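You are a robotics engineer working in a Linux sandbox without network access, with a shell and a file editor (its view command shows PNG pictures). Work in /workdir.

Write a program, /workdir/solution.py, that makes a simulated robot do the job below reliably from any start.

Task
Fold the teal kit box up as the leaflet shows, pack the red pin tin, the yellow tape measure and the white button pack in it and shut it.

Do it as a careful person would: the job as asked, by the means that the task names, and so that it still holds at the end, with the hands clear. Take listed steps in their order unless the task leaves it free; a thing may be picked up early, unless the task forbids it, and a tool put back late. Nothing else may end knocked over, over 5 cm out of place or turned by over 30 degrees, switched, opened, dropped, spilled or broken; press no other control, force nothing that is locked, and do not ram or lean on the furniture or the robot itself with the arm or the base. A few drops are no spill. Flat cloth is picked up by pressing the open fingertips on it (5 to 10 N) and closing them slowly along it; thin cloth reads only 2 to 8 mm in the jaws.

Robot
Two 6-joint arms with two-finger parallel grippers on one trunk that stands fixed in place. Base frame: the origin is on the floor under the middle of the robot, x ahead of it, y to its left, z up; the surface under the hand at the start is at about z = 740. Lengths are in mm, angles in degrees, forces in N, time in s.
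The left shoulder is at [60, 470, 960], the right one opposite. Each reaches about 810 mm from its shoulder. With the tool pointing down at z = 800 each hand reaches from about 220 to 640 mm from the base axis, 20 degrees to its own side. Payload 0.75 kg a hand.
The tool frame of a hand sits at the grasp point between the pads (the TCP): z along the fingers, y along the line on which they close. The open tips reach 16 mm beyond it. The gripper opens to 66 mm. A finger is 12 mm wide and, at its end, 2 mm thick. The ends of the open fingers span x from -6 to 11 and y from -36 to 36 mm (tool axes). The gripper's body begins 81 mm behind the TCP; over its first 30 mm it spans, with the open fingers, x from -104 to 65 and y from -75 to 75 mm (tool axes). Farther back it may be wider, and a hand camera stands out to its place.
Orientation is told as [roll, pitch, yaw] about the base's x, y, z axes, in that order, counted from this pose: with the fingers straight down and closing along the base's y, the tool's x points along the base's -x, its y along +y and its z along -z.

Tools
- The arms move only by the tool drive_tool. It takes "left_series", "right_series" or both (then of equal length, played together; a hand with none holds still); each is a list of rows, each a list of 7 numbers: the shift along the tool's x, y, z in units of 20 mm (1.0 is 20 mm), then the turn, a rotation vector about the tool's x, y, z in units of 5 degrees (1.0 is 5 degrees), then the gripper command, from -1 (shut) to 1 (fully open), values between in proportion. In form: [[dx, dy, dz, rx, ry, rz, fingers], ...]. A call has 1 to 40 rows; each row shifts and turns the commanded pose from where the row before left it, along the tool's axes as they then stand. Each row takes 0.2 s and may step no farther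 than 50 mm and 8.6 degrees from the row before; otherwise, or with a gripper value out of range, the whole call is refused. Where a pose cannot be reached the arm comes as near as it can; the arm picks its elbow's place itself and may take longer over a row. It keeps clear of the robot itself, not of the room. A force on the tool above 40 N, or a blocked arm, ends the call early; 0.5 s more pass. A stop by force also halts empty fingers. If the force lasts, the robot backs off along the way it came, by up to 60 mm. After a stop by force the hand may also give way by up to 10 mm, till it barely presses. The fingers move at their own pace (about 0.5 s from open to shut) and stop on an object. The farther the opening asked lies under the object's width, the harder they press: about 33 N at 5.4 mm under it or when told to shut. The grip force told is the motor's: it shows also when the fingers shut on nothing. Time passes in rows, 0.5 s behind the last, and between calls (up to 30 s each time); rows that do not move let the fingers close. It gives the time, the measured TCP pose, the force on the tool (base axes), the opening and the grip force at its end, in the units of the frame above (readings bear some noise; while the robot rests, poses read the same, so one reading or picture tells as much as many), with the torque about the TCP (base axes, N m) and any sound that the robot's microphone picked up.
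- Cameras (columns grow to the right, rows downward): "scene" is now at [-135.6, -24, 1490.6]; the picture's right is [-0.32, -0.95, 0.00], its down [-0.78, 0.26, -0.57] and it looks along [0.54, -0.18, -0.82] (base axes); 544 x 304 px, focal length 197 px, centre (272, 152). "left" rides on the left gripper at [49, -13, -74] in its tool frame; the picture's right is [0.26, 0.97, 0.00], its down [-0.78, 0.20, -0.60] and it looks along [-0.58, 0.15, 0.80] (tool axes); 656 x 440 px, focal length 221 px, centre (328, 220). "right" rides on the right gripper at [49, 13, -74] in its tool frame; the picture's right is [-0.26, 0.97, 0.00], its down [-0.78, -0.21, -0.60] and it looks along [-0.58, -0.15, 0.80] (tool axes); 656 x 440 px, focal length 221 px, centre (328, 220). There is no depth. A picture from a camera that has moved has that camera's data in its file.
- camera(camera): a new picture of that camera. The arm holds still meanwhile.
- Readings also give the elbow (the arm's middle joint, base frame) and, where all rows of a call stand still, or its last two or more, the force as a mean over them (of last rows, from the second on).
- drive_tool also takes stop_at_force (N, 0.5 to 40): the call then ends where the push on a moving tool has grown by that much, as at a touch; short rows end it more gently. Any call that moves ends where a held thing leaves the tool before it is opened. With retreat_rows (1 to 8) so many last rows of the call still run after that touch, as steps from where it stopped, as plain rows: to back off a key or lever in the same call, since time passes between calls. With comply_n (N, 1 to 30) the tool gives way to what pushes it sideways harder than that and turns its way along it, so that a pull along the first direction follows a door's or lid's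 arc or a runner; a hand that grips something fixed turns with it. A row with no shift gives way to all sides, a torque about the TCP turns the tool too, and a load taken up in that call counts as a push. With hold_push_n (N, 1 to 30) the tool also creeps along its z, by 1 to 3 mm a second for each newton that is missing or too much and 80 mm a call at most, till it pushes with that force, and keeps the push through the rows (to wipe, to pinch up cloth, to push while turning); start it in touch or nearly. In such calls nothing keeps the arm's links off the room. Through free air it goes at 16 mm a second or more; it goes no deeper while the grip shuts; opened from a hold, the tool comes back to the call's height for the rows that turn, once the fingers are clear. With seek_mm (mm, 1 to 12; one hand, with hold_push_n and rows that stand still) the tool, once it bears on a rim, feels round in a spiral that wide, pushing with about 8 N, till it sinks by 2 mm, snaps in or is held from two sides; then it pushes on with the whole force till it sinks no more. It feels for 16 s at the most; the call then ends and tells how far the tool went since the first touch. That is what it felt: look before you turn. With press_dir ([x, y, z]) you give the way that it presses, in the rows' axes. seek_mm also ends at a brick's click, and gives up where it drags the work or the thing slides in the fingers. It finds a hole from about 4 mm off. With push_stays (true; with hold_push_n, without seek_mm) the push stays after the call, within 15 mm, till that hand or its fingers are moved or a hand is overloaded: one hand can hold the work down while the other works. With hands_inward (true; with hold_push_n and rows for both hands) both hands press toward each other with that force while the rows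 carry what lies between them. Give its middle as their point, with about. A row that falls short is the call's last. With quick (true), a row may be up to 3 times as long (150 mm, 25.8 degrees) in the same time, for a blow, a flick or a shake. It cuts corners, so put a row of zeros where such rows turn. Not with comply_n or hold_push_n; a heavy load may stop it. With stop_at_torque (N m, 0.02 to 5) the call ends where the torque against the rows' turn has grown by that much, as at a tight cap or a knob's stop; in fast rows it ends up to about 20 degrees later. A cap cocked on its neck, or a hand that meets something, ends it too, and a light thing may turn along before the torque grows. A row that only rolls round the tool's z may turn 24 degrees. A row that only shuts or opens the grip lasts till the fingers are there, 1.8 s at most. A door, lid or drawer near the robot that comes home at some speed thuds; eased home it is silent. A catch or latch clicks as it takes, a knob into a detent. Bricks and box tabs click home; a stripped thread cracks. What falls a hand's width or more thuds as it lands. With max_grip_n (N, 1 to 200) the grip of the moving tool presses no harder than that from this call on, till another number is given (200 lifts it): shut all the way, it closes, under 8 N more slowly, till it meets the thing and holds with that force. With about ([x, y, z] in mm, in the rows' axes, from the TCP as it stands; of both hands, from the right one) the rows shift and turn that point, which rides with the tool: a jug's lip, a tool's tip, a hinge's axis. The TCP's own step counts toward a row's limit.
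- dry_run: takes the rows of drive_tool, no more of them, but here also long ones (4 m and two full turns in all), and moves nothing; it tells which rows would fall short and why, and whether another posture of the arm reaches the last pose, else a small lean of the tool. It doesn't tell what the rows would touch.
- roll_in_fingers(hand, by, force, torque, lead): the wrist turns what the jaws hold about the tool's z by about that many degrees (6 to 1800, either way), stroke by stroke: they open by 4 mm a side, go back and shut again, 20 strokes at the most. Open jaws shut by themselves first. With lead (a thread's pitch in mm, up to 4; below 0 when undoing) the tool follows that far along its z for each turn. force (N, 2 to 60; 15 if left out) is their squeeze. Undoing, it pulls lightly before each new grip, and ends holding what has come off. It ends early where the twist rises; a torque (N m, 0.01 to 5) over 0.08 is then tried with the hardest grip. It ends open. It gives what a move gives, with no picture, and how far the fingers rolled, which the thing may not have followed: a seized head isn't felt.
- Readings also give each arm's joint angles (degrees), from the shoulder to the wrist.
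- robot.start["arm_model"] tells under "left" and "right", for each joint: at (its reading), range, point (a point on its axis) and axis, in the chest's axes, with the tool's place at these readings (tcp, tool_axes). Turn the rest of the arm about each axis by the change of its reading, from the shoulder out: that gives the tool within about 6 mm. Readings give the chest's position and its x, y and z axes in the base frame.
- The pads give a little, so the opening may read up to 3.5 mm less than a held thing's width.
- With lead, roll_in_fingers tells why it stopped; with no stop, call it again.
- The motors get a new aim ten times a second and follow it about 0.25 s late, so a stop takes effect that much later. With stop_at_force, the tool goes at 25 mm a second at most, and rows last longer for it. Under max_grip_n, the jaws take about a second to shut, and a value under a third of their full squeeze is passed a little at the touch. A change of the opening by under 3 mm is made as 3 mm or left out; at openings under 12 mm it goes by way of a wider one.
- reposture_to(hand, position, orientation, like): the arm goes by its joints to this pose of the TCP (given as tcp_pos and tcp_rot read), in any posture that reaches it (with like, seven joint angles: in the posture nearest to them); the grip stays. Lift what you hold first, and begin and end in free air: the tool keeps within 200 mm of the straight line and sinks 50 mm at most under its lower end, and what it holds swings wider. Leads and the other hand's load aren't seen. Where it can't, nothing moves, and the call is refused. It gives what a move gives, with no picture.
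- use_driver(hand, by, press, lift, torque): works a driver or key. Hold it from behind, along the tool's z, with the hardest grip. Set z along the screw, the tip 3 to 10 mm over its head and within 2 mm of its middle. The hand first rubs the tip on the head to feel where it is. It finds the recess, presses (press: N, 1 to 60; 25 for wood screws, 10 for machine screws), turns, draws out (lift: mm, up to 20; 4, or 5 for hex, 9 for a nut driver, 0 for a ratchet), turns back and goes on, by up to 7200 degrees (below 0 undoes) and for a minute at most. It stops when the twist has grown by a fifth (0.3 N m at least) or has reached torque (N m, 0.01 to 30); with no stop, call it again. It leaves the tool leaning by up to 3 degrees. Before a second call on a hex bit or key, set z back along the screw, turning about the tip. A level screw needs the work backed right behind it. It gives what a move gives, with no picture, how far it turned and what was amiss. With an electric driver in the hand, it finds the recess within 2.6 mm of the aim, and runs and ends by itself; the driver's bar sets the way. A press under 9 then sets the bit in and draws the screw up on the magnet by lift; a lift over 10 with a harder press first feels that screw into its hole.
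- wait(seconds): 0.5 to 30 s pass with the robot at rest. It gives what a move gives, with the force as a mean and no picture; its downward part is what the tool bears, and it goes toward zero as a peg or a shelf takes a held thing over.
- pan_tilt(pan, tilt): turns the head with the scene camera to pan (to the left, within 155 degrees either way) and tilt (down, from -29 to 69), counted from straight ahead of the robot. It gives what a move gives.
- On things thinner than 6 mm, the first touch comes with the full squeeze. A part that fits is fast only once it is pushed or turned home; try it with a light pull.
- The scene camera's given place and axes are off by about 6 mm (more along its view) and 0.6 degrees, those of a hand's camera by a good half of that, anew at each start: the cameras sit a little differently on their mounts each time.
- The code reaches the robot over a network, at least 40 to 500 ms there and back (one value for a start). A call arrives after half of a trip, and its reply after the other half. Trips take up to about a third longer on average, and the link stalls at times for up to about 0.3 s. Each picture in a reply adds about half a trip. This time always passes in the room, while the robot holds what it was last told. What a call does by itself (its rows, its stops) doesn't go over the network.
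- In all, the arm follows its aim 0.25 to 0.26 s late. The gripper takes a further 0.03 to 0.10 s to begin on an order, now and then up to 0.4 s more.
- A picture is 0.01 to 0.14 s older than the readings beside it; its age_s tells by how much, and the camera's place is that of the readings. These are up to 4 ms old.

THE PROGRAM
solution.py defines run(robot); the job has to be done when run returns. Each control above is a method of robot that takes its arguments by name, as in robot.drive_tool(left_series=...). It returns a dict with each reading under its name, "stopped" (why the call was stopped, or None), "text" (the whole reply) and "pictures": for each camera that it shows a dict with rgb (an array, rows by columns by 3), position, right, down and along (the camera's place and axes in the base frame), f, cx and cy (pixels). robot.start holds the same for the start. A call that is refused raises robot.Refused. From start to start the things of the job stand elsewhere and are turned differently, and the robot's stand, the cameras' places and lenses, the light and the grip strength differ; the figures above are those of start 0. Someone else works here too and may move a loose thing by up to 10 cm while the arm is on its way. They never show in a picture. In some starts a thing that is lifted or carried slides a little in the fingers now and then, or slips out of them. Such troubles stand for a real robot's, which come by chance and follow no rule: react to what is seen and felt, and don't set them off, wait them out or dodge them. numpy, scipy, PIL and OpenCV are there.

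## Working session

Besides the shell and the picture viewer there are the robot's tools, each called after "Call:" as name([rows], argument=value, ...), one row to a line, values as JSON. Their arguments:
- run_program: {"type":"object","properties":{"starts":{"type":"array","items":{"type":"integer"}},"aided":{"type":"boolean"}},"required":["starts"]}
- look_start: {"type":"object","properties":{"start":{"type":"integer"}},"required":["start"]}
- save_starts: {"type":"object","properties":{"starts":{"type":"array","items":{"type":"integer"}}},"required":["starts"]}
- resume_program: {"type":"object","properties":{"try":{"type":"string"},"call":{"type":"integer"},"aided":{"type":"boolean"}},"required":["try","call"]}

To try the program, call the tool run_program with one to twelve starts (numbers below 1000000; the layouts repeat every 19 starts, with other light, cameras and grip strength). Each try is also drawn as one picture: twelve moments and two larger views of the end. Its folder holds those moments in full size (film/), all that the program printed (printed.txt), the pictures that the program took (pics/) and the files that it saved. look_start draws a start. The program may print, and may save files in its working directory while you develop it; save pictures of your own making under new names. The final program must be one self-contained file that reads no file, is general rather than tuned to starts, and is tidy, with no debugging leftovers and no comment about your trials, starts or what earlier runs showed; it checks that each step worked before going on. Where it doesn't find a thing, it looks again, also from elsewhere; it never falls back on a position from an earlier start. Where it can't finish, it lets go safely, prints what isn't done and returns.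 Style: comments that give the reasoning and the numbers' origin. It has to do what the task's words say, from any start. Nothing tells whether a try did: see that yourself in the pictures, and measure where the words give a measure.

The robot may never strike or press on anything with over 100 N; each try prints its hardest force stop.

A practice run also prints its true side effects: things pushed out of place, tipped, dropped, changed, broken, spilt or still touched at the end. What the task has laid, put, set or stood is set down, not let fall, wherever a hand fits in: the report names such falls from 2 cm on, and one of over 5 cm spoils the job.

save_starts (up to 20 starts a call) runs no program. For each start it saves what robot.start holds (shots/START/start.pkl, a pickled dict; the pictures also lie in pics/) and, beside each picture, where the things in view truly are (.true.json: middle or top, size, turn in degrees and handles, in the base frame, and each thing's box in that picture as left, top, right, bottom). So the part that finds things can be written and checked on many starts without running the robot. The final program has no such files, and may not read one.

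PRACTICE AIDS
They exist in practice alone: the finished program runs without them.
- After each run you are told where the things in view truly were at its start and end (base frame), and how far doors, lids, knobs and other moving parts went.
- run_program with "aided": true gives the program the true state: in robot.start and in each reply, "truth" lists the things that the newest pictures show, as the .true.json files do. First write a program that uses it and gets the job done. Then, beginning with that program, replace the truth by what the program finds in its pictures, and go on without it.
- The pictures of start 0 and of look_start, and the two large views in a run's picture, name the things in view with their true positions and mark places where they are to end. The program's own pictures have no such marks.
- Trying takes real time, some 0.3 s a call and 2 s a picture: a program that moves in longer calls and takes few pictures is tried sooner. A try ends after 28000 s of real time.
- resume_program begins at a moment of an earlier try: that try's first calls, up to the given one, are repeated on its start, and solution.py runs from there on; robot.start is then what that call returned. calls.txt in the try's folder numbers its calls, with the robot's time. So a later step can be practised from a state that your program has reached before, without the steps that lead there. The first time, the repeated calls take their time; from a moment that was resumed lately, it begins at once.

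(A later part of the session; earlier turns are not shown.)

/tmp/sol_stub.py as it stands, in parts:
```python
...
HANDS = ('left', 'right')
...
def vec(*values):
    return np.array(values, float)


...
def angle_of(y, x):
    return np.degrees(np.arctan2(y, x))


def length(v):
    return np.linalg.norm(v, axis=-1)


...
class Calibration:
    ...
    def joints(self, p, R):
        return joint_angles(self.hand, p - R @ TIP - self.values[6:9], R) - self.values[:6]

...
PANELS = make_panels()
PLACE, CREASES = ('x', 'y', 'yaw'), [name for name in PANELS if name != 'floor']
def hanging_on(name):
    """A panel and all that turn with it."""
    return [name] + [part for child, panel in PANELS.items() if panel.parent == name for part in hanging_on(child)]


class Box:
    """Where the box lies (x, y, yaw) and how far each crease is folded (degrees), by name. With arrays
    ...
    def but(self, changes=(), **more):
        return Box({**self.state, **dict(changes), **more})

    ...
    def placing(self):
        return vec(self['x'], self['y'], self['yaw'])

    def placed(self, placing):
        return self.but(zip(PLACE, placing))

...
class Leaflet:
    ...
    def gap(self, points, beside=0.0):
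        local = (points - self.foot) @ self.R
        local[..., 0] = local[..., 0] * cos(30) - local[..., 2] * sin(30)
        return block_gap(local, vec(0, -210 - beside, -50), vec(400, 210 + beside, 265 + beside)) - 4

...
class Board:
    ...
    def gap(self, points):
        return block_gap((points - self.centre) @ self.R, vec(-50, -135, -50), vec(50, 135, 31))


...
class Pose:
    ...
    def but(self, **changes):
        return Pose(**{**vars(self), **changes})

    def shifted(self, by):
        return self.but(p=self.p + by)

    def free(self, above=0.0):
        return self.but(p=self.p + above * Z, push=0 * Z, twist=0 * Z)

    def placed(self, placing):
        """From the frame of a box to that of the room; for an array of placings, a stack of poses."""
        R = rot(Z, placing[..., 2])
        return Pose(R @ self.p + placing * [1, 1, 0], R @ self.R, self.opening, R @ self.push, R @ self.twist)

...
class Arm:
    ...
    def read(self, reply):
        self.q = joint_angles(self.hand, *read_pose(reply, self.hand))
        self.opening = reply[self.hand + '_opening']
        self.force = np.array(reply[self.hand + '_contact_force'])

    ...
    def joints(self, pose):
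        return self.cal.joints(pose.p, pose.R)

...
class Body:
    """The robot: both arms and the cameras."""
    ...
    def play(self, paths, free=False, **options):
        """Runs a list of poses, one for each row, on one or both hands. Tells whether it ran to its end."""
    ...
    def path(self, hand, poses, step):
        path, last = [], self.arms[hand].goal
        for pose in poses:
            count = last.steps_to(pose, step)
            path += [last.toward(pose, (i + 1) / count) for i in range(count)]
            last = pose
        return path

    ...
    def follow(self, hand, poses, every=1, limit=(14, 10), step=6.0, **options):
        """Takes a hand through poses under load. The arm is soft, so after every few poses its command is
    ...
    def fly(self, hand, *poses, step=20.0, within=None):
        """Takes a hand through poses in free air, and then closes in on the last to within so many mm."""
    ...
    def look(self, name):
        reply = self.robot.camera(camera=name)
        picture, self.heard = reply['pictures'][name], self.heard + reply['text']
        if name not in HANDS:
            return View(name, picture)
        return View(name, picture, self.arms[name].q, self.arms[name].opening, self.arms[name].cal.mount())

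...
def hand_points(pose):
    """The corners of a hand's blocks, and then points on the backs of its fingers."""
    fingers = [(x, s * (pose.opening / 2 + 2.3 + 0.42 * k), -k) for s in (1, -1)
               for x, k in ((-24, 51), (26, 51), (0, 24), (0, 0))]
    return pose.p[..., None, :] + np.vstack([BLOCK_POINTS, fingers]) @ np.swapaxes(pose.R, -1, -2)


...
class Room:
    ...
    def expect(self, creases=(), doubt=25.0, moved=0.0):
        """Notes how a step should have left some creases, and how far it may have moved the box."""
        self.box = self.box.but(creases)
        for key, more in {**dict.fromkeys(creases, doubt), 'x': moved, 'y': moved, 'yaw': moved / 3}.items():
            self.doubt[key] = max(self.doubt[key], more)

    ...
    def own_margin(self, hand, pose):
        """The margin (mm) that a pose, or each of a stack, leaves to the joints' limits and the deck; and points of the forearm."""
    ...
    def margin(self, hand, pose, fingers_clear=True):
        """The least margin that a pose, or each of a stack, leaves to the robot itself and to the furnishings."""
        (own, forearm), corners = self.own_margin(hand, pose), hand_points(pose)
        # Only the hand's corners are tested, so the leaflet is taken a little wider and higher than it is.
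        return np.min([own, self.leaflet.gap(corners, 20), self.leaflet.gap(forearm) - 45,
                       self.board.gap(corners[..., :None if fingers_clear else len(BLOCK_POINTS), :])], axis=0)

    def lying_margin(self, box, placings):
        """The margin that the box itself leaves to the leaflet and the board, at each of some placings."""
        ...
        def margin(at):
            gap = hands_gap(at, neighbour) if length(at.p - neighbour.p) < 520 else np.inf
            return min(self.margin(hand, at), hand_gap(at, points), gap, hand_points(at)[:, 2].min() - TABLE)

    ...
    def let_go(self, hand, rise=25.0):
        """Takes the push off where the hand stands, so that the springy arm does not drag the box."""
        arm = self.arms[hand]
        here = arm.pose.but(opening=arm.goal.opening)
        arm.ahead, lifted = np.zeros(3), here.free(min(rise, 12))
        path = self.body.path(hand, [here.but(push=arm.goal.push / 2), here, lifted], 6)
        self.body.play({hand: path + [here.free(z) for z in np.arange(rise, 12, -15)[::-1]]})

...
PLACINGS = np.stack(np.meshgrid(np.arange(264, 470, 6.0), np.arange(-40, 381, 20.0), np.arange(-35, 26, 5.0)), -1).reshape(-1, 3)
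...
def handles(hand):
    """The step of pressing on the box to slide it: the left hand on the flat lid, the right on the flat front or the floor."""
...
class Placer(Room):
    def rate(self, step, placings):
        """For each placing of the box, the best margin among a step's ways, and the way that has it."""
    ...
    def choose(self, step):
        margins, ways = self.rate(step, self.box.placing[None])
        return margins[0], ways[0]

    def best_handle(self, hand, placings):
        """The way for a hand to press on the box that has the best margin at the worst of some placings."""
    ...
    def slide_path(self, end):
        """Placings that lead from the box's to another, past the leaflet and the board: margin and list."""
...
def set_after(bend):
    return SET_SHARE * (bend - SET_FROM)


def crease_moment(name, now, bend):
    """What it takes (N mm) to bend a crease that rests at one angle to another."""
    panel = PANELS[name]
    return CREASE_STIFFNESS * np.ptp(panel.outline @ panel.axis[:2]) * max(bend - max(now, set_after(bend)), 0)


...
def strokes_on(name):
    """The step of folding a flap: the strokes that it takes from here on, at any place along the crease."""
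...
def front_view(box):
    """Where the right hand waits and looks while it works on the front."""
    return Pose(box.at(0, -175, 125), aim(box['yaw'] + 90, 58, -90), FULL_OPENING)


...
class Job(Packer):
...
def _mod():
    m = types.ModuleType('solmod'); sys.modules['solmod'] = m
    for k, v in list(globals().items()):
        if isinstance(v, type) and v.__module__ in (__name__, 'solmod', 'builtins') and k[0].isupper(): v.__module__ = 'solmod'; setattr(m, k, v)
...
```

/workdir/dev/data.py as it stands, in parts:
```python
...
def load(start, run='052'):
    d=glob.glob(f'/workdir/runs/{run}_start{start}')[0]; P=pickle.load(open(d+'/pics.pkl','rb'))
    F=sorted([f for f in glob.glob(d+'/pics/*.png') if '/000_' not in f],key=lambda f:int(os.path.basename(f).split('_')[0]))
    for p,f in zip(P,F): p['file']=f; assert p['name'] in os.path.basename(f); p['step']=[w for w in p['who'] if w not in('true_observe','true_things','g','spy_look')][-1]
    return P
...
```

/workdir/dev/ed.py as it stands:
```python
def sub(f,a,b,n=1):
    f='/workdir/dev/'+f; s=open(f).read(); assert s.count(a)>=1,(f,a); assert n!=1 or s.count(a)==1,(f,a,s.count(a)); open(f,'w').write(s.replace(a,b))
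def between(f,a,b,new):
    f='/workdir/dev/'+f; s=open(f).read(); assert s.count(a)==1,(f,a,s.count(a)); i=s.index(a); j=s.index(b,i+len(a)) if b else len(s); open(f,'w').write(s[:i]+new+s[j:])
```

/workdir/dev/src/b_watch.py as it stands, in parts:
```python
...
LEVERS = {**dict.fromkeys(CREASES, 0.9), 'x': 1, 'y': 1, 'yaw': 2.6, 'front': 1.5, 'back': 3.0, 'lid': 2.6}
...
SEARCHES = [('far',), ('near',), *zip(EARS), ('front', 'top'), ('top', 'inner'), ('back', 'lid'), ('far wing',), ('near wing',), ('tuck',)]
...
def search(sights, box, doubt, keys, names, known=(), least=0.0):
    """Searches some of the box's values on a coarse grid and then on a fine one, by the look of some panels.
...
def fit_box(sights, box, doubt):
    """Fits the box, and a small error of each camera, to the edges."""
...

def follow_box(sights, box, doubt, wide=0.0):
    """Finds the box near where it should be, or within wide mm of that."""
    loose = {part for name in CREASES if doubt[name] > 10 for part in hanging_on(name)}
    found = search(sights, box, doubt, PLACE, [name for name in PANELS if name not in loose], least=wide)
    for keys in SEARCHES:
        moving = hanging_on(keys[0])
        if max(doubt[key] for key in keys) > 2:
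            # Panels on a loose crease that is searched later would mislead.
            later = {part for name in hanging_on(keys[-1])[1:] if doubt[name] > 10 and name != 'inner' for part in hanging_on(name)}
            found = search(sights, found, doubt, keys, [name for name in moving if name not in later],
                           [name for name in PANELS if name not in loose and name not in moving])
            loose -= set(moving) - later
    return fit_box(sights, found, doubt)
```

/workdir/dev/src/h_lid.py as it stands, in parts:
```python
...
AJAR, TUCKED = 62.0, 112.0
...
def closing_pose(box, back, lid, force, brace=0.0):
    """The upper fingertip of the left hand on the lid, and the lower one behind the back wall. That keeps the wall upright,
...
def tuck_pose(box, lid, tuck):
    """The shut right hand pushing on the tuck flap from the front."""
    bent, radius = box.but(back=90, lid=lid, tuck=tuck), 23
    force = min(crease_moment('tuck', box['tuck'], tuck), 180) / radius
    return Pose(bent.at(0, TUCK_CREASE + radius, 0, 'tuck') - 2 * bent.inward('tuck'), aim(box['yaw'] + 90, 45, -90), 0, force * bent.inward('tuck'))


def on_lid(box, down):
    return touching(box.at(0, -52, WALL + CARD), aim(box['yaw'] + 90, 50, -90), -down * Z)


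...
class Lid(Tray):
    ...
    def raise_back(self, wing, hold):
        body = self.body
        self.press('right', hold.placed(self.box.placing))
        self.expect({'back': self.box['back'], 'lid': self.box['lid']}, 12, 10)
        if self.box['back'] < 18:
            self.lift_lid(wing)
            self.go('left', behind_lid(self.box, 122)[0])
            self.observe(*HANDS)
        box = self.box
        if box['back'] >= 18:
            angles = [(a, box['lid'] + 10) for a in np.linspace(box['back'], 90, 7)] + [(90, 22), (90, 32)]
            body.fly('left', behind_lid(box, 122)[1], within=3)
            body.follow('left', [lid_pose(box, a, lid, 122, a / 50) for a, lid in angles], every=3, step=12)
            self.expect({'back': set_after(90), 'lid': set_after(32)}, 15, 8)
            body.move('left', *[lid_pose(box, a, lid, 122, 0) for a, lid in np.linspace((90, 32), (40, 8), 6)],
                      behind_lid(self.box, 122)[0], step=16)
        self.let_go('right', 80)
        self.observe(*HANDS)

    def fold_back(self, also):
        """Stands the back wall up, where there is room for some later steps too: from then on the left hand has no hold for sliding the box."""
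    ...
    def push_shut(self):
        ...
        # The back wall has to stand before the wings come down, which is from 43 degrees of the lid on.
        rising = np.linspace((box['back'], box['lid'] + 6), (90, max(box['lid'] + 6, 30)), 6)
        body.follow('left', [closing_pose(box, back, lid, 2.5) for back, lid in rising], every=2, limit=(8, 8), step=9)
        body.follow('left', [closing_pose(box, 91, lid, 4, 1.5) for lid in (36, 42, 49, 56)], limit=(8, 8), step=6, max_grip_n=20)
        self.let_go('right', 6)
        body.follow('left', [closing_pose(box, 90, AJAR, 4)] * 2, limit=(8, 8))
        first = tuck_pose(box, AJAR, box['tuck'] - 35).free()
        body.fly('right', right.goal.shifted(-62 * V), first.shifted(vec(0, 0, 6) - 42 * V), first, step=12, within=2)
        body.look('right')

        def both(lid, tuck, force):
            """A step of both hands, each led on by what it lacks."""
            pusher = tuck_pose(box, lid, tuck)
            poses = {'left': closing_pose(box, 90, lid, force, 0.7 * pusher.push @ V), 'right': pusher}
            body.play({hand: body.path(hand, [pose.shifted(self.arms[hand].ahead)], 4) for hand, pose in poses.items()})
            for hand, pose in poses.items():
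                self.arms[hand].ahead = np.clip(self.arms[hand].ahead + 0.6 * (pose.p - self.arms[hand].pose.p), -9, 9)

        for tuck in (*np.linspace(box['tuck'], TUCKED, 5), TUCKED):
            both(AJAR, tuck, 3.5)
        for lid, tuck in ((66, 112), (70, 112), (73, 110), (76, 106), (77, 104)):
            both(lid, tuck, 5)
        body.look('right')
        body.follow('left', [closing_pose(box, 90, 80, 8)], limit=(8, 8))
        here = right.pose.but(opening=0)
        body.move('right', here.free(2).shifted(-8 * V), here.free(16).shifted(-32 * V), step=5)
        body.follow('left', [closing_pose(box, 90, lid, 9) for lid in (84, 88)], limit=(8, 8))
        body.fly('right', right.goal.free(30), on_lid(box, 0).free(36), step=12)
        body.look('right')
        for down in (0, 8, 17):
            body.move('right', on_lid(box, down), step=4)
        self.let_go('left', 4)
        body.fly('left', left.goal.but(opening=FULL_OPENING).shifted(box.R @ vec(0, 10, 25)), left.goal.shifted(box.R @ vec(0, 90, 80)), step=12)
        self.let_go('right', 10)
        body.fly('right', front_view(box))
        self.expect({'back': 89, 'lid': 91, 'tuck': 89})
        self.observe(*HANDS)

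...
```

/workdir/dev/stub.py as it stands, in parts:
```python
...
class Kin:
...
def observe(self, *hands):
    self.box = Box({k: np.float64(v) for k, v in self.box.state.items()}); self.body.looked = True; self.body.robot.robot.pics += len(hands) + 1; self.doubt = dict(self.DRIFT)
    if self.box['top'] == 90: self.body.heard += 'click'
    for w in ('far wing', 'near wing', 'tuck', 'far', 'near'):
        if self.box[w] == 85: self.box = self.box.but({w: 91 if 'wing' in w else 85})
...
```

View /workdir/runs/058_start31/film.png

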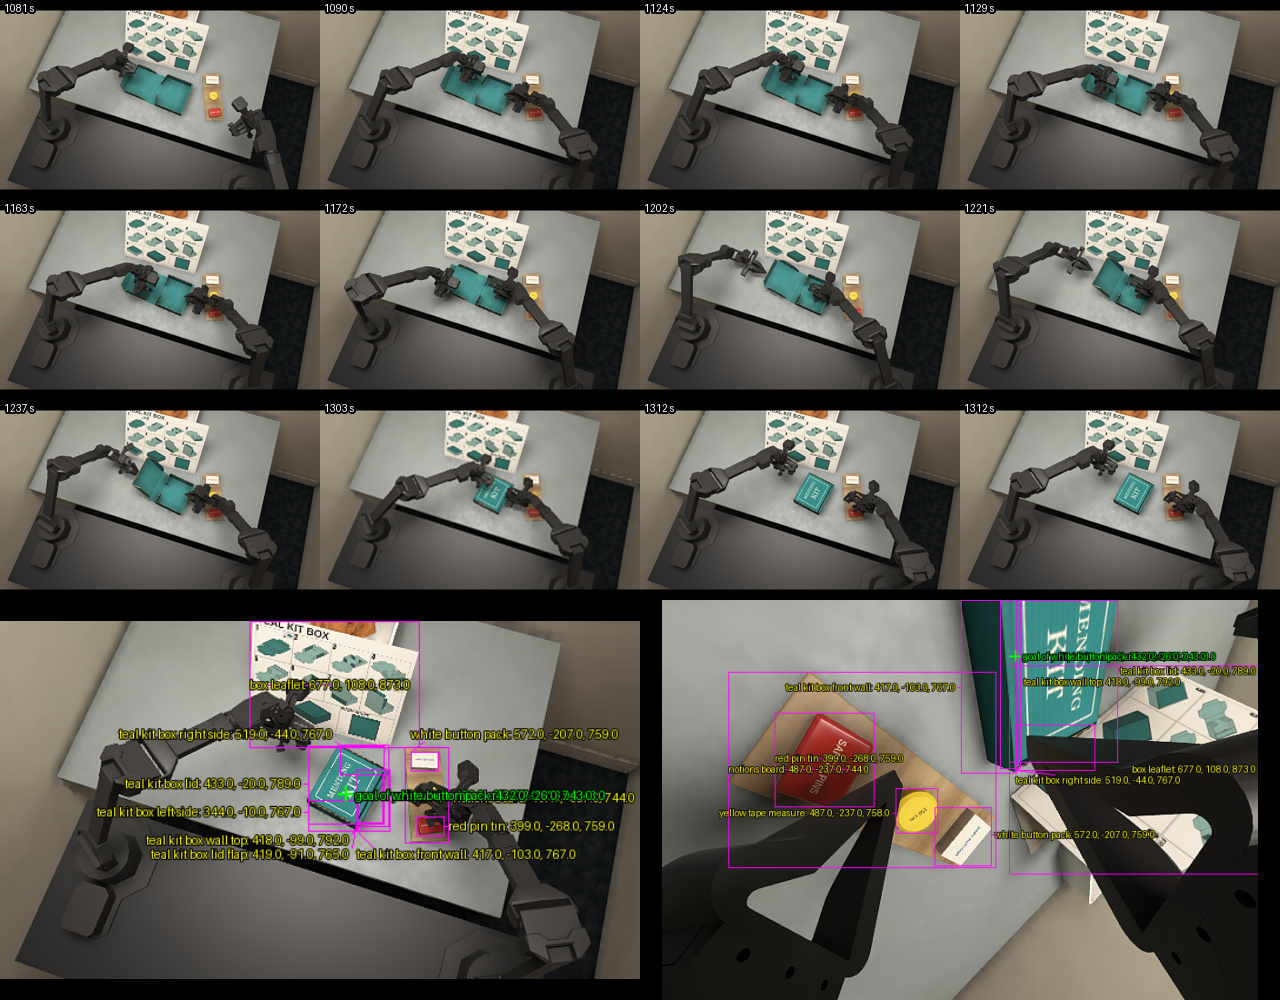

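```bash
cd /workdir/dev; python3 - <<'E'
exec(open('/workdir/dev/ed.py').read())
sub('src/h_lid.py', """self.expect({'back': self.box['back'], 'lid': self.box['lid']}, 12, 10)""", """self.expect({'back': self.box['back'], 'lid': self.box['lid']}, 8, 4)""")
sub('src/h_lid.py', """self.expect({'back': set_after(90), 'lid': set_after(32)}, 15, 8)""", """self.expect({'back': 41, 'lid': 9}, 9, 4)""")
sub('src/h_lid.py', """        self.let_go('right', 80)
        self.observe(*HANDS)
""", """        self.let_go('right', 80)
        body.fly('right', front_view(box))
        self.observe(*HANDS)
""")
between('src/b_watch.py', "def follow_box(", None, '''def fit_creases(sights, box, doubt, loose):
    """Searches the creases one after another, from the floor outward, and then fits them all."""
    for keys in SEARCHES:
        moving = hanging_on(keys[0])
        if max(doubt[key] for key in keys) > 2:
            # Panels on a loose crease that is searched later would mislead.
            later = {part for name in hanging_on(keys[-1])[1:] if doubt[name] > 10 and name != 'inner' for part in hanging_on(name)}
            box = search(sights, box, doubt, keys, [name for name in moving if name not in later],
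                         [name for name in PANELS if name not in loose and name not in moving])
            loose = loose - (set(moving) - later)
    return fit_box(sights, box, doubt)


def follow_box(sights, box, doubt, wide=0.0):
    """Finds the box near where it should be, or within wide mm of that."""
    loose = {part for name in CREASES if doubt[name] > 10 for part in hanging_on(name)}
    found = search(sights, box, doubt, PLACE, [name for name in PANELS if name not in loose], least=wide)
    # Upright walls show little of their colour and can mislead the search, so the box may as well have stayed where it was.
    starts = [found, box] if length((found.placing - box.placing) * [1, 1, LEVERS['yaw']]) > 7 and not wide else [found]
    return max((fit_creases(sights, start, doubt, loose) for start in starts), key=lambda fit: fit.count)
''')
sub('src/h_lid.py', "min(crease_moment('tuck', box['tuck'], tuck), 180) / radius", "min(crease_moment('tuck', box['tuck'], tuck), 125) / radius")
between('src/h_lid.py', "        body.look('right')\n\n        def both", "        for down in (0, 8, 17):", '''
        def both(lid, tuck, force):
            """A step of both hands, each led on by what it lacks."""
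            pusher = tuck_pose(box, lid, tuck)
            poses = {'left': closing_pose(box, 90, lid, force, 0.7 * pusher.push @ V), 'right': pusher}
            body.play({hand: body.path(hand, [pose.shifted(self.arms[hand].ahead)], 4) for hand, pose in poses.items()})
            for hand, pose in poses.items():
                self.arms[hand].ahead = np.clip(self.arms[hand].ahead + 0.6 * (pose.p - self.arms[hand].pose.p), -9, 9)

        for tuck in (*np.linspace(box['tuck'], TUCKED, 5), TUCKED):
            both(AJAR, tuck, 3.5)
        for lid, tuck in ((66, 112), (70, 112), (73, 110), (76, 106), (78, 101), (80, 94)):
            both(lid, tuck, 5)
        # The flap's rim is now behind the front wall. It is let spring against that, or it would come down on the things.
        here = right.pose.but(opening=0)
        body.play({'left': body.path('left', [closing_pose(box, 90, 80, 5.5).shifted(left.ahead)], 2),
                   'right': body.path('right', [here.free(2).shifted(-8 * V), here.free(16).shifted(-32 * V)], 5)})
        body.follow('left', [closing_pose(box, 90, lid, force) for lid, force in ((84, 7), (88, 9))], limit=(8, 8))
        body.fly('right', right.goal.free(30), on_lid(box, 0).free(36), step=12)
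''')
E
cat > /tmp/dbg.py <<'E'
import sys; sys.argv=['x']
exec(open('/workdir/dev/stub.py').read())
_mod()
for n in (10,13,18):
    st, leaflet, board = pickle.load(open(f'/tmp/off/end{n}.pkl','rb'))
    print(n, {k: round(float(v)) for k,v in st.items() if abs(v)>.5}, leaflet.foot, board.centre)
    box = Box(st).placed(0*Z)
    step = strokes_on('far') if n==10 else roll_step
    for way in step(box): print(way.settings, round(way.gap,1))
E
python3 /tmp/dbg.py; grep -v "^  [0-9]" /tmp/off/log10.txt | head -20;  grep -v "^  [0-9]" /tmp/off/log13.txt | tail -50 | head -22
```

```text
10 {'far': 85, 'far front ear': -12, 'far back ear': -12, 'x': 310, 'y': 180, 'yaw': -5} [481.  159.3 740. ] [ 401.5 -186.5  740. ]
('left', 0) 39.0
('left', 55) 39.0
('left', -55) 39.0
('right', 0) 39.0
('right', 55) 39.0
('right', -55) 39.0
13 {'front': 10, 'top': 55, 'far': 85, 'far front ear': 85, 'far back ear': 88, 'near': 85, 'near front ear': 85, 'near back ear': 88, 'x': 366, 'y': 220} [525. 140. 740.] [ 408. -142.  740.]
0 14.2
8 14.2
16 14.2
22 14.2
18 {'front': 10, 'top': 55, 'far': 85, 'far front ear': 85, 'far back ear': 88, 'near': 85, 'near front ear': 85, 'near back ear': 88, 'x': 354, 'y': 220, 'yaw': 10} [485.2 198.3 740. ] [ 393. -169.  740.]
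0 14.2
8 14.2
16 14.2
22 14.2
  margin strokes_on 4.1
  margin strokes_on 4.1
  margin strokes_on 4.1
  margin strokes_on 4.1
>lift far left -55
  margin strokes_on -0.3
>best_placing
<best_placing [312. 180.  -5.] cpu 2.5
>slide [312. 180.  -5.]
  margin strokes_on 12.0
  margin strokes_on 12.0
  margin strokes_on 12.0
  margin strokes_on 12.0
>lift far left -55
  margin strokes_on 2.5
  margin strokes_on 2.5
>stroke far left -55 170 200
  margin strokes_on 11.6
  margin strokes_on 11.6
  margin strokes_on 11.6
  margin ear_step 12.0
  margin ear_step 12.0
  margin ear_step 12.0
>push_ear near back ear 55
  margin ear_step -15.0
>best_placing
<best_placing [372. 120.   0.] cpu 1.9
>slide [372. 120.   0.]
  margin ear_step 12.0
  margin ear_step 12.0
  margin ear_step 12.0
  margin ear_step 12.0
>push_ear far front ear 55
  margin ear_step 8.4
  margin ear_step 8.4
  margin ear_step 8.4
  margin ear_step 8.4
>push_ear near front ear 55
  margin crease_step -6.5
>best_placing
<best_placing [366. 220.   0.] cpu 2.8
>slide [366. 220.   0.]
```

```bash
cd /workdir/dev; cat > /tmp/dbg.py <<'E'
import sys; sys.argv=['x']
exec(open('/workdir/dev/stub.py').read())
_mod()
for n in (10,13):
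    st, leaflet, board = pickle.load(open(f'/tmp/off/end{n}.pkl','rb'))
    job = Job(Body(Kin(n))); job.box, job.leaflet, job.board = Box(st), leaflet, board
    for a in job.arms.values(): a.lag[:] = 0
    box = Box(st).placed(0*Z)
    step = strokes_on('far') if n==10 else roll_step
    print(n, job.choose(step)[0], job.lying_margin(job.box, job.box.placing[None]))
    for way in step(box):
        print(way.settings)
        for hand, poses in way.poses.items():
            for p in poses:
                p = p.placed(job.box.placing); own, fa = job.own_margin(hand, p); c = hand_points(p)
                print('  ', hand, p.p.round(), job.arms[hand].joints(p).round(), np.round([own, leaflet.gap(c,20), leaflet.gap(fa)-45, board.gap(c)]))
        if n == 10 and way.settings[1] == -55: break
E
python3 /tmp/dbg.py
```

```text
10 11.569478314156086 [16.5]
('left', 0)
   left [384. 174. 821.] [ 42.  29.  93.   2.  61. -54.] [112.  89. 176. 230.]
   left [384. 174. 741.] [ 42.  38.  95.   2.  50. -55.] [ 85.  54. 134. 184.]
   left [384. 174. 751.] [ 49.  30. 110. -24.  29. -26.] [ 52.  65. 199. 210.]
   left [381. 174. 759.] [ 55.  29. 120. -74.  27.  27.] [ 44.  78. 241. 228.]
   left [377. 174. 761.] [ 59.  30. 124. -92.  33.  48.] [ 35.  87. 256. 236.]
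   left [367. 175. 752.] [ 60.  31. 125. -94.  34.  52.] [ 21.  96. 261. 238.]
('left', 55)
   left [380. 119. 821.] [ 47.  34.  83.   2.  65. -49.] [ 95.  94. 181. 200.]
   left [380. 119. 741.] [ 47.  43.  85.   2.  55. -49.] [ 69.  58. 139. 145.]
   left [379. 119. 751.] [ 54.  35. 100. -22.  36. -24.] [ 71.  70. 204. 171.]
   left [376. 119. 759.] [ 60.  33. 109. -62.  32.  18.] [ 59.  83. 246. 188.]
   left [373. 119. 761.] [ 64.  34. 113. -79.  36.  37.] [ 32.  92. 261. 195.]
   left [362. 120. 752.] [ 65.  35. 114. -81.  36.  41.] [ 19. 101. 266. 196.]
('left', -55)
   left [389. 228. 821.] [ 36.  24. 102.   2.  57. -60.] [127.  84. 171. 266.]
   left [389. 228. 741.] [ 36.  34. 103.   2.  46. -61.] [ 97.  49. 129. 226.]
   left [389. 228. 751.] [ 42.  26. 119. -26.  24. -30.] [ 35.  60. 194. 251.]
   left [386. 229. 759.] [ 49.  25. 129. -89.  23.  38.] [ 32.  73. 236. 270.]
   left [382. 229. 761.] [  53.   26.  133. -108.   31.   60.] [ 37.  82. 251. 278.]
   left [372. 230. 752.] [  54.   28.  134. -110.   33.   64.] [ 24.  91. 256. 281.]
13 -25.0 [41.3]
0
   left [366. 277. 816.] [   8.   19.  130.   68.   50. -138.] [100. 129. 216. 371.]
   left [366. 277. 746.] [   8.   32.  129.   79.   47. -153.] [ 53.  94. 182. 368.]
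   right [366.  45. 865.] [52. 37. 75. 27. 45. 36.] [ 86. 144. 242. 124.]
   right [366. 123. 765.] [55. 57. 64. 51. 31. 17.] [ 28.  85. 175.  77.]
   right [366. 159. 808.] [55. 57. 63. 75. 30. -3.] [ 28.  95. 178. 104.]
   right [366. 163. 775.] [65. 76. 11. -2. 97. 64.] [-38. 112. 251. 215.]
   right [366. 156. 753.] [64. 78. 11. -2. 95. 64.] [-38. 101. 240. 199.]
8
   left [366. 277. 816.] [   8.   19.  130.   68.   50. -138.] [100. 129. 216. 371.]
   left [366. 277. 746.] [   8.   32.  129.   79.   47. -153.] [ 53.  94. 182. 368.]
   right [366.  45. 865.] [52. 37. 75. 27. 45. 36.] [ 86. 144. 242. 124.]
   right [366. 123. 765.] [55. 57. 64. 51. 31. 17.] [ 28.  85. 175.  77.]
   right [366. 159. 808.] [55. 57. 63. 75. 30. -3.] [ 28.  95. 178. 104.]
   right [366. 163. 775.] [67. 76. 11. -9. 94. 66.] [-38. 133. 269. 219.]
   right [366. 156. 753.] [67. 78. 11. -9. 92. 66.] [-38. 122. 258. 203.]
16
   left [366. 277. 816.] [   8.   19.  130.   68.   50. -138.] [100. 129. 216. 371.]
   left [366. 277. 746.] [   8.   32.  129.   79.   47. -153.] [ 53.  94. 182. 368.]
   right [366.  45. 865.] [52. 37. 75. 27. 45. 36.] [ 86. 144. 242. 124.]
   right [366. 123. 765.] [55. 57. 64. 51. 31. 17.] [ 28.  85. 175.  77.]
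   right [366. 159. 808.] [55. 57. 63. 75. 30. -3.] [ 28.  95. 178. 104.]
   right [366. 163. 775.] [ 69.  77.  11. -17.  91.  68.] [-38. 150. 286. 222.]
   right [366. 156. 753.] [ 69.  79.  11. -17.  89.  68.] [-38. 139. 274. 206.]
22
   left [366. 277. 816.] [   8.   19.  130.   68.   50. -138.] [100. 129. 216. 371.]
   left [366. 277. 746.] [   8.   32.  129.   79.   47. -153.] [ 53.  94. 182. 368.]
   right [366.  45. 865.] [52. 37. 75. 27. 45. 36.] [ 86. 144. 242. 124.]
   right [366. 123. 765.] [55. 57. 64. 51. 31. 17.] [ 28.  85. 175.  77.]
   right [366. 159. 808.] [55. 57. 63. 75. 30. -3.] [ 28.  95. 178. 104.]
   right [366. 163. 775.] [ 71.  77.  11. -22.  89.  70.] [-38. 150. 297. 223.]
   right [366. 156. 753.] [ 70.  79.  11. -22.  87.  70.] [-40. 139. 285. 208.]
```

```bash
cd /workdir/dev; cat > /tmp/dbg.py <<'E'
import sys; sys.argv=['x']
exec(open('/workdir/dev/stub.py').read())
_mod()
for n in (10,13,18):
    st, leaflet, board = pickle.load(open(f'/tmp/off/end{n}.pkl','rb'))
    job = Job(Body(Kin(n))); job.box, job.leaflet, job.board = Box(st), leaflet, board
    for a in job.arms.values(): a.lag[:] = 0
    step = strokes_on('near') if n==10 else roll_step
    P = PLACINGS; ly = job.lying_margin(job.box, P); P, ly = P[ly>0], ly[ly>0]
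    m = np.minimum(job.rate(step, P)[0], ly); hs = [job.rate(handles(h), P)[0] for h in HANDS]
    print(n, leaflet.foot, angle_of(leaflet.R[1,0], leaflet.R[0,0]), board.centre, 'here', [job.best_handle(h, job.box.placing[None])[0] for h in HANDS])
    for i in np.argsort(-m)[:14]: print(P[i], round(m[i],1), round(ly[i]), round(hs[0][i]), round(hs[1][i]), round(job.slide_path(P[i])[0]))
E
python3 /tmp/dbg.py
```

```text
10 [481.  159.3 740. ] 1.0 [ 401.5 -186.5  740. ] here [np.float64(31.82543409965112), np.float64(21.529794233222717)]
[366. 360. -25.] 9.2 10 12 -24 7
[372. 360. -25.] 9.2 9 12 -25 6
[378. 360. -20.] 9.2 10 12 -25 7
[384. 380. -30.] 9.2 10 12 -25 7
[372. 380. -30.] 9.2 19 12 -25 14
[378. 380. -30.] 9.2 15 12 -25 12
[378. 380. -20.] 9.2 9 12 -25 6
[378. 380. -25.] 9.2 12 12 -25 9
[360. 380. -35.] 9.2 10 12 -25 7
[360. 380. -30.] 9.2 20 12 -25 14
[366. 380. -35.] 9.2 9 12 -25 6
[366. 380. -30.] 9.2 20 12 -25 14
[366. 380. -25.] 9.2 22 12 -25 14
[372. 380. -25.] 9.2 17 12 -25 14
13 [525. 140. 740.] 0.0 [ 408. -142.  740.] here [np.float64(43.25003568688784), np.float64(-9.035643071850249)]
[318. 120.   0.] 12.0 62 12 11 36
[318. 120.   5.] 12.0 67 12 12 38
[276. 120.  -5.] 12.0 67 12 10 38
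[294. 120.   0.] 12.0 67 12 12 38
[294. 120.   5.] 12.0 71 12 12 38
[300. 120.  -5.] 12.0 62 12 11 35
[300. 120.   0.] 12.0 65 12 12 38
[300. 120.   5.] 12.0 70 11 12 38
[306. 120.  -5.] 12.0 57 12 9 34
[306. 120.   0.] 12.0 64 12 10 38
[306. 120.   5.] 12.0 69 12 10 38
[312. 120.  -5.] 12.0 52 12 7 32
[312. 120.   0.] 12.0 63 12 7 37
[312. 120.   5.] 12.0 68 12 9 38
18 [485.2 198.3 740. ] 4.0 [ 393. -169.  740.] here [np.float64(21.27803747468376), np.float64(-9.035643071850249)]
[354. 120.  20.] 12.0 13 12 7 10
[360. 120.  15.] 12.0 16 12 7 13
[354. 120.  15.] 12.0 21 12 7 13
[348. 120.  15.] 12.0 23 12 7 13
[342. 120.  15.] 11.7 22 12 8 14
[306. 120.   0.] 11.6 30 12 10 13
[324. 120.  10.] 11.6 39 12 12 14
[294. 120.   5.] 11.6 41 12 12 14
[330. 120.  15.] 11.6 24 12 12 14
[336. 120.  10.] 11.6 31 12 9 13
[342. 120.  10.] 11.6 28 12 7 13
[342. 120.   5.] 11.6 17 12 7 12
[330. 120.   5.] 11.6 27 12 9 13
[300. 120.   0.] 11.6 35 12 12 13
```

```bash
cd /workdir/dev; cat > /tmp/dbg.py <<'E'
import sys; sys.argv=['x']
exec(open('/workdir/dev/stub.py').read())
_mod()
for n in (10,):
    st, leaflet, board = pickle.load(open(f'/tmp/off/end{n}.pkl','rb'))
    job = Job(Body(Kin(n))); job.box, job.leaflet, job.board = Box(st), leaflet, board
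    for a in job.arms.values(): a.lag[:] = 0
    step = strokes_on('near') if n==10 else roll_step
    P = PLACINGS; ly = job.lying_margin(job.box, P); P, ly = P[ly>0], ly[ly>0]
    r = job.rate(step, P)[0]; m = np.minimum(r, ly); hs = [job.rate(handles(h), P)[0] for h in HANDS]
    print('yaw', np.arange(-35,26,5))
    for y in np.arange(0, 381, 20):
        row=[]
        for yaw in np.arange(-35,26,5):
            i = np.nonzero((P[:,1]==y)&(P[:,2]==yaw))[0]
            if len(i): j = i[m[i].argmax()]; row.append(f'{P[j,0]:.0f}:{m[j]:3.0f}/{hs[1][j]:3.0f}')
            else: row.append(' '*11)
        print(f'{y:3d}', *row)
    for way in step(job.box.placed(0*Z)):
        print(way.settings, way.gap)
        for hand, poses in way.poses.items():
            for p in poses:
                p = p.placed(vec(366,280,-5)); own, fa = job.own_margin(hand, p); c = hand_points(p)
                print('  ', hand, p.p.round(), job.arms[hand].joints(p).round(), np.round([own, leaflet.gap(c,20), leaflet.gap(fa)-45, board.gap(c)]))
        if way.settings[1] == -55: break
E
python3 /tmp/dbg.py
```

```text
yaw [-35 -30 -25 -20 -15 -10  -5   0   5  10  15  20  25]
  0                                                                                                                                                            
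 20                                     264:-25/ 12 264:-25/ 12 264:-25/ 12                                                                         264:-25/ 12
 40                                     264:-25/ 12 264:-25/ 12 264:-25/ 12 264:-25/ 12 264:-25/ 12 264:-25/ 12 264:-25/ 12 264:-25/ 12 264:-25/ 12 264:-25/ 12
 60                                     264:-25/ 12 264:-25/ 12 264:-25/ 12 264:-25/ 12 264:-25/ 12 264:-25/ 12 264:-25/ 12 264:-25/ 12 330:-19/ 12 330: -8/ 12
 80                                     264:-25/ 12 264:-25/ 12 264:-25/ 12 264:-25/ 12 264:-25/ 12 264:-25/ 12 354:-13/ 12 342:-16/ 12 336:-13/ 12 324:-14/ 12
100                                     264:-25/ 12 264:-25/ 12 264:-25/ 12 264:-25/ 12 264:-25/ 12 360:-14/ 12 354:-13/ 12 342:-16/ 12 336:-13/ 12 324:-14/ 12
120                                     264:-25/ 12 264:-25/ 12 264:-25/ 12 264:-25/ 12 264:-25/ 12 360:-14/ 12 354:-13/ 12 342:-16/ 12 336:-13/ 12 324:-14/ 12
140                                     264:-25/ 12 264:-25/ 12 264:-25/ 12 264:-25/ 12 264:-25/ 12 360:-14/ 12 354:-13/ 12 342:-16/ 12 336:-13/ 12 324:-14/ 12
160                                     264:-25/ 12 264:-25/ 12 264:-25/ 12 264:-25/ 12 264:-25/ 12 360:-14/ 12 354:-13/ 12 342:-16/ 12 336:-13/ 12 324:-14/ 12
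180                                     264:-25/ 12 264:-25/ 12 264:-25/ 12 264:-25/ 12 264:-25/ 12 360:-14/ 12 354:-13/ 12 342:-16/ 12 336:-13/ 12 324:-14/ 12
200                                     264:-25/ 12 264:-25/ 12 264:-25/ 12 264:-25/ 12 264:-25/ 12 360:-14/ 12 354:-13/ 12 342:-16/ 12 336:-13/ 12 324:-14/ 12
220                         264:-25/  7 264:-25/  4 264:-25/ 10 264:-25/ 12 264:-25/ 12 360:-20/ 12 360:-14/ 12 354:-13/ 12 342:-16/ 12 336:-13/ 12 324:-14/ 12
240                         264:-25/-11 264:-25/ -2 264:-25/ 10 264:-25/ 12 264:-25/ 12 366:-14/ 12 360:-14/ 11 354:-13/ 12 342:-16/ 12 336:-13/ 12 324:-14/ 12
260             264:-25/-20 264:-25/-11 264:-25/ -2 264:-25/ 10 264:-25/ 12 366:-15/ 12 372: -8/ 12 360:-14/ 12 354:-13/ 11 342:-16/ 12 336:-13/ 12 324:-14/ 12
280 264:-25/-25 264:-25/-20 264:-25/-11 264:-25/ -2 354:-17/ 12 360:-18/ 12 366:-17/ 12 372: -8/ 12 360:-14/ 12 348:-19/ 12 342:-16/ 12 336:-13/ 11 318:-20/ 12
300 264:-25/-25 264:-25/-25 264:-25/-25 348:-16/ 12 354:-18/ 12 366:-13/ 12 372:-13/ 12 372: -8/ 12 360:-14/ 12 348:-19/ 12 342:-16/ 12 330:-18/ 12 318:-20/ 12
320 264:-25/-25 336:-14/-13 342:-14/ -2 360: -4/ 12 366: -6/ 12 372: -7/ 12 384: -0/ 12 372: -9/ 12 360:-14/ 12 348:-18/ 12 342:-16/ 12 330:-18/ 10 318:-20/  3
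340 336: -9/-25 354:  1/ -8 354: -1/  2 366:  0/ -1 378:  6/ -1 384:  1/  4 378: -8/  8 372:-11/  9 360:-16/  9 348:-20/  8 342:-16/  2 330:-18/ -4 318:-20/-14
360 348:  4/-25 354:  5/-25 366:  9/-24 378:  9/-25 378:  5/-20 384:  1/-14 378: -9/ -9 372:-12/ -7 360:-18/ -6 348:-22/ -8 342:-19/-16 330:-20/-25 318:-21/-25
380 354:  9/-25 360:  9/-25 366:  9/-25 378:  9/-25 378:  5/-25 384:  0/-25 378: -9/-25 372:-14/-25 360:-20/-25 348:-24/-25 342:-20/-25 330:-22/-25 318:-23/-25
('left', 0) 9.249268193365737
   left [256. 290. 821.] [ 45.  -0. 138.  -3.  40. -48.] [ 31. 200. 304. 374.]
   left [256. 290. 741.] [ 45.  16. 140.  -5.  21. -45.] [-10. 160. 263. 347.]
   left [259. 289. 752.] [ 36.  22. 127.  12.  46. -68.] [ 39. 139. 196. 324.]
   left [264. 289. 760.] [ 31.  31. 114.  16.  67. -74.] [ 53. 105. 133. 300.]
   left [270. 288. 765.] [ 28.  42. 101.  18.  85. -76.] [ 67.  68.  71. 275.]
   left [308. 285. 752.] [ 27.  43.  97.  15.  81. -76.] [ 69.  44.  59. 266.]
('left', 55) 9.249268193365737
   left [261. 344. 821.] [ 34.  -5. 144.  -2.  38. -59.] [ 31. 195. 299. 415.]
   left [261. 344. 741.] [ 34.  13. 147.  -5.  17. -56.] [-10. 155. 258. 391.]
   left [264. 344. 752.] [ 27.  20. 132.   9.  44. -75.] [ 44. 134. 191. 368.]
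   left [269. 344. 760.] [ 23.  29. 119.  11.  65. -79.] [ 57. 100. 128. 345.]
   left [275. 343. 765.] [ 21.  40. 106.  12.  83. -81.] [ 72.  63.  66. 323.]
   left [313. 340. 752.] [ 20.  41. 101.  10.  79. -81.] [ 76.  39.  54. 315.]
('left', -55) 9.249268193365737
   left [251. 235. 821.] [ 53.   6. 130.  -3.  42. -40.] [ 28. 205. 309. 334.]
   left [251. 235. 741.] [ 53.  20. 132.  -5.  26. -37.] [-10. 165. 268. 303.]
   left [254. 235. 752.] [ 44.  26. 119.  14.  49. -62.] [ 35. 144. 201. 280.]
   left [259. 234. 760.] [ 38.  35. 107.  19.  69. -69.] [ 48. 110. 138. 258.]
   left [265. 234. 765.] [ 35.  45.  94.  22.  87. -71.] [ 62.  73.  76. 229.]
   left [303. 230. 752.] [ 33.  46.  90.  19.  84. -70.] [ 60.  49.  64. 218.]
```

```bash
cd /workdir/dev; cat > /tmp/dbg.py <<'E'
import sys; sys.argv=['x']
exec(open('/workdir/dev/stub.py').read())
_mod()
for n in (10,13):
    st, leaflet, board = pickle.load(open(f'/tmp/off/end{n}.pkl','rb'))
    job = Job(Body(Kin(n))); job.box, job.leaflet, job.board = Box(st), leaflet, board
    for a in job.arms.values(): a.lag[:] = 0
    for e in ([vec(378,340,-15), vec(384,340,-10), vec(384,320,-5), vec(360,320,-20)] if n==10 else [vec(330,120,0)]):
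        ends = np.array([job.box.placing, e]); print(e, job.slide_path(e)[0], [job.best_handle(h, ends)[0] for h in HANDS])
    ends = np.array([job.box.placing, vec(378,340,-15) if n==10 else vec(330,120,0)])
    for way in handles('right')(job.box.placed(0*Z)):
        p = way.settings.placed(ends)
        print(way.settings.p.round(), round(np.degrees(np.arcsin(-way.settings.R[2,2]))), round(way.gap), job.own_margin('right', p)[0].round(), job.margin('right', p).round())
E
python3 /tmp/dbg.py
```

```text
[378. 340. -15.] 4.712482881120026 [np.float64(31.82543409965112), np.float64(-13.759950481108532)]
[384. 340. -10.] 0.637997194179853 [np.float64(31.82543409965112), np.float64(-13.759950481108532)]
[384. 320.  -5.] 0.5854660257399877 [np.float64(31.82543409965112), np.float64(-13.759950481108532)]
[360. 320. -20.] 2.0 [np.float64(31.82543409965112), np.float64(-13.759950481108532)]
[   2. -101.  744.] 80 60 [ 22. -39.] [ 22. -39.]
[  47. -101.  744.] 80 28 [  7. -39.] [  7. -39.]
[ -43. -101.  744.] 80 78 [ -3. -39.] [ -3. -39.]
[   2. -158.  744.] 80 78 [ 37. -39.] [ 37. -39.]
[  47. -158.  744.] 80 48 [ 46. -39.] [ 46. -39.]
[ -43. -158.  744.] 80 78 [ -8. -39.] [ -8. -39.]
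[  2. -16. 744.] 80 54 [-39. -39.] [-39. -39.]
[ 47. -16. 744.] 80 23 [-39. -39.] [-39. -39.]
[-43. -16. 744.] 80 78 [-39. -39.] [-39. -39.]
[  2.  29. 744.] 80 54 [-39. -39.] [-39. -39.]
[ 47.  29. 744.] 80 23 [-39. -39.] [-39. -39.]
[-43.  29. 744.] 80 78 [-39. -39.] [-39. -39.]
[   1. -101.  745.] 64 56 [ 29. -43.] [ 29. -43.]
[  46. -101.  745.] 64 38 [ 44. -43.] [ 44. -43.]
[ -44. -101.  745.] 64 56 [-15. -43.] [-15. -43.]
[   1. -158.  745.] 64 56 [ 24. -44.] [ 24. -44.]
[  46. -158.  745.] 64 56 [ 33. -43.] [ 33. -43.]
[ -44. -158.  745.] 64 56 [-20. -44.] [-20. -44.]
[  1. -16. 745.] 64 55 [ -6. -43.] [ -6. -43.]
[ 46. -16. 745.] 64 30 [-36. -43.] [-36. -43.]
[-44. -16. 745.] 64 56 [ -7. -43.] [ -7. -43.]
[  1.  29. 745.] 64 52 [-43. -42.] [-43. -42.]
[ 46.  29. 745.] 64 26 [-43. -42.] [-43. -42.]
[-44.  29. 745.] 64 56 [-44. -42.] [-44. -42.]
[   1. -102.  746.] 48 30 [-32. -52.] [-32. -52.]
[  46. -102.  746.] 48 30 [-23. -52.] [-23. -52.]
[ -44. -102.  746.] 48 30 [-26. -52.] [-26. -52.]
[   1. -159.  746.] 48 30 [-14.  -1.] [-14.  -1.]
[  46. -159.  746.] 48 30 [-17.  -7.] [-17.  -7.]
[ -44. -159.  746.] 48 30 [-31.  -5.] [-31.  -5.]
[  1. -17. 746.] 48 30 [ 13. -50.] [ 13. -50.]
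[ 46. -17. 746.] 48 20 [ 16. -50.] [ 16. -50.]
[-44. -17. 746.] 48 30 [-18. -50.] [-18. -50.]
[  1.  28. 746.] 48 30 [ -9. -50.] [ -9. -50.]
[ 46.  28. 746.] 48 11 [-26. -50.] [-26. -50.]
[-44.  28. 746.] 48 30 [-14. -50.] [-14. -50.]
[330. 120.   0.] 32.74462430111102 [np.float64(29.581684674459943), np.float64(-24.632779891885477)]
[  2. -16. 744.] 80 20 [-39. -20.] [-39. -20.]
[ 47. -16. 744.] 80 20 [-39. -39.] [-39. -39.]
[-43. -16. 744.] 80 16 [-39.   7.] [-39.   7.]
[  2.  29. 744.] 80 39 [-39. -39.] [-39. -39.]
[ 47.  29. 744.] 80 23 [-39. -39.] [-39. -39.]
[-43.  29. 744.] 80 16 [-39. -39.] [-39. -39.]
[  1. -16. 745.] 64 4 [-43.  33.] [-43.  33.]
[ 46. -16. 745.] 64 4 [-43.  18.] [-43.  18.]
[-44. -16. 745.] 64 7 [-43.  15.] [-43.  15.]
[  1.  29. 745.] 64 23 [-43.   0.] [-43.   0.]
[ 46.  29. 745.] 64 9 [-43. -37.] [-43. -37.]
[-44.  29. 745.] 64 0 [-43.  15.] [-43.  15.]
[  1. -17. 746.] 48 0 [-32. -11.] [-32. -11.]
[ 46. -17. 746.] 48 -8 [-52.   5.] [-52.   5.]
[-44. -17. 746.] 48 -9 [ -7. -25.] [ -7. -25.]
[  1.  28. 746.] 48 -1 [-52.   9.] [-52.   9.]
[ 46.  28. 746.] 48 -7 [-51.  15.] [-51.  15.]
[-44.  28. 746.] 48 -11 [-52.  -3.] [-52.  -3.]
```

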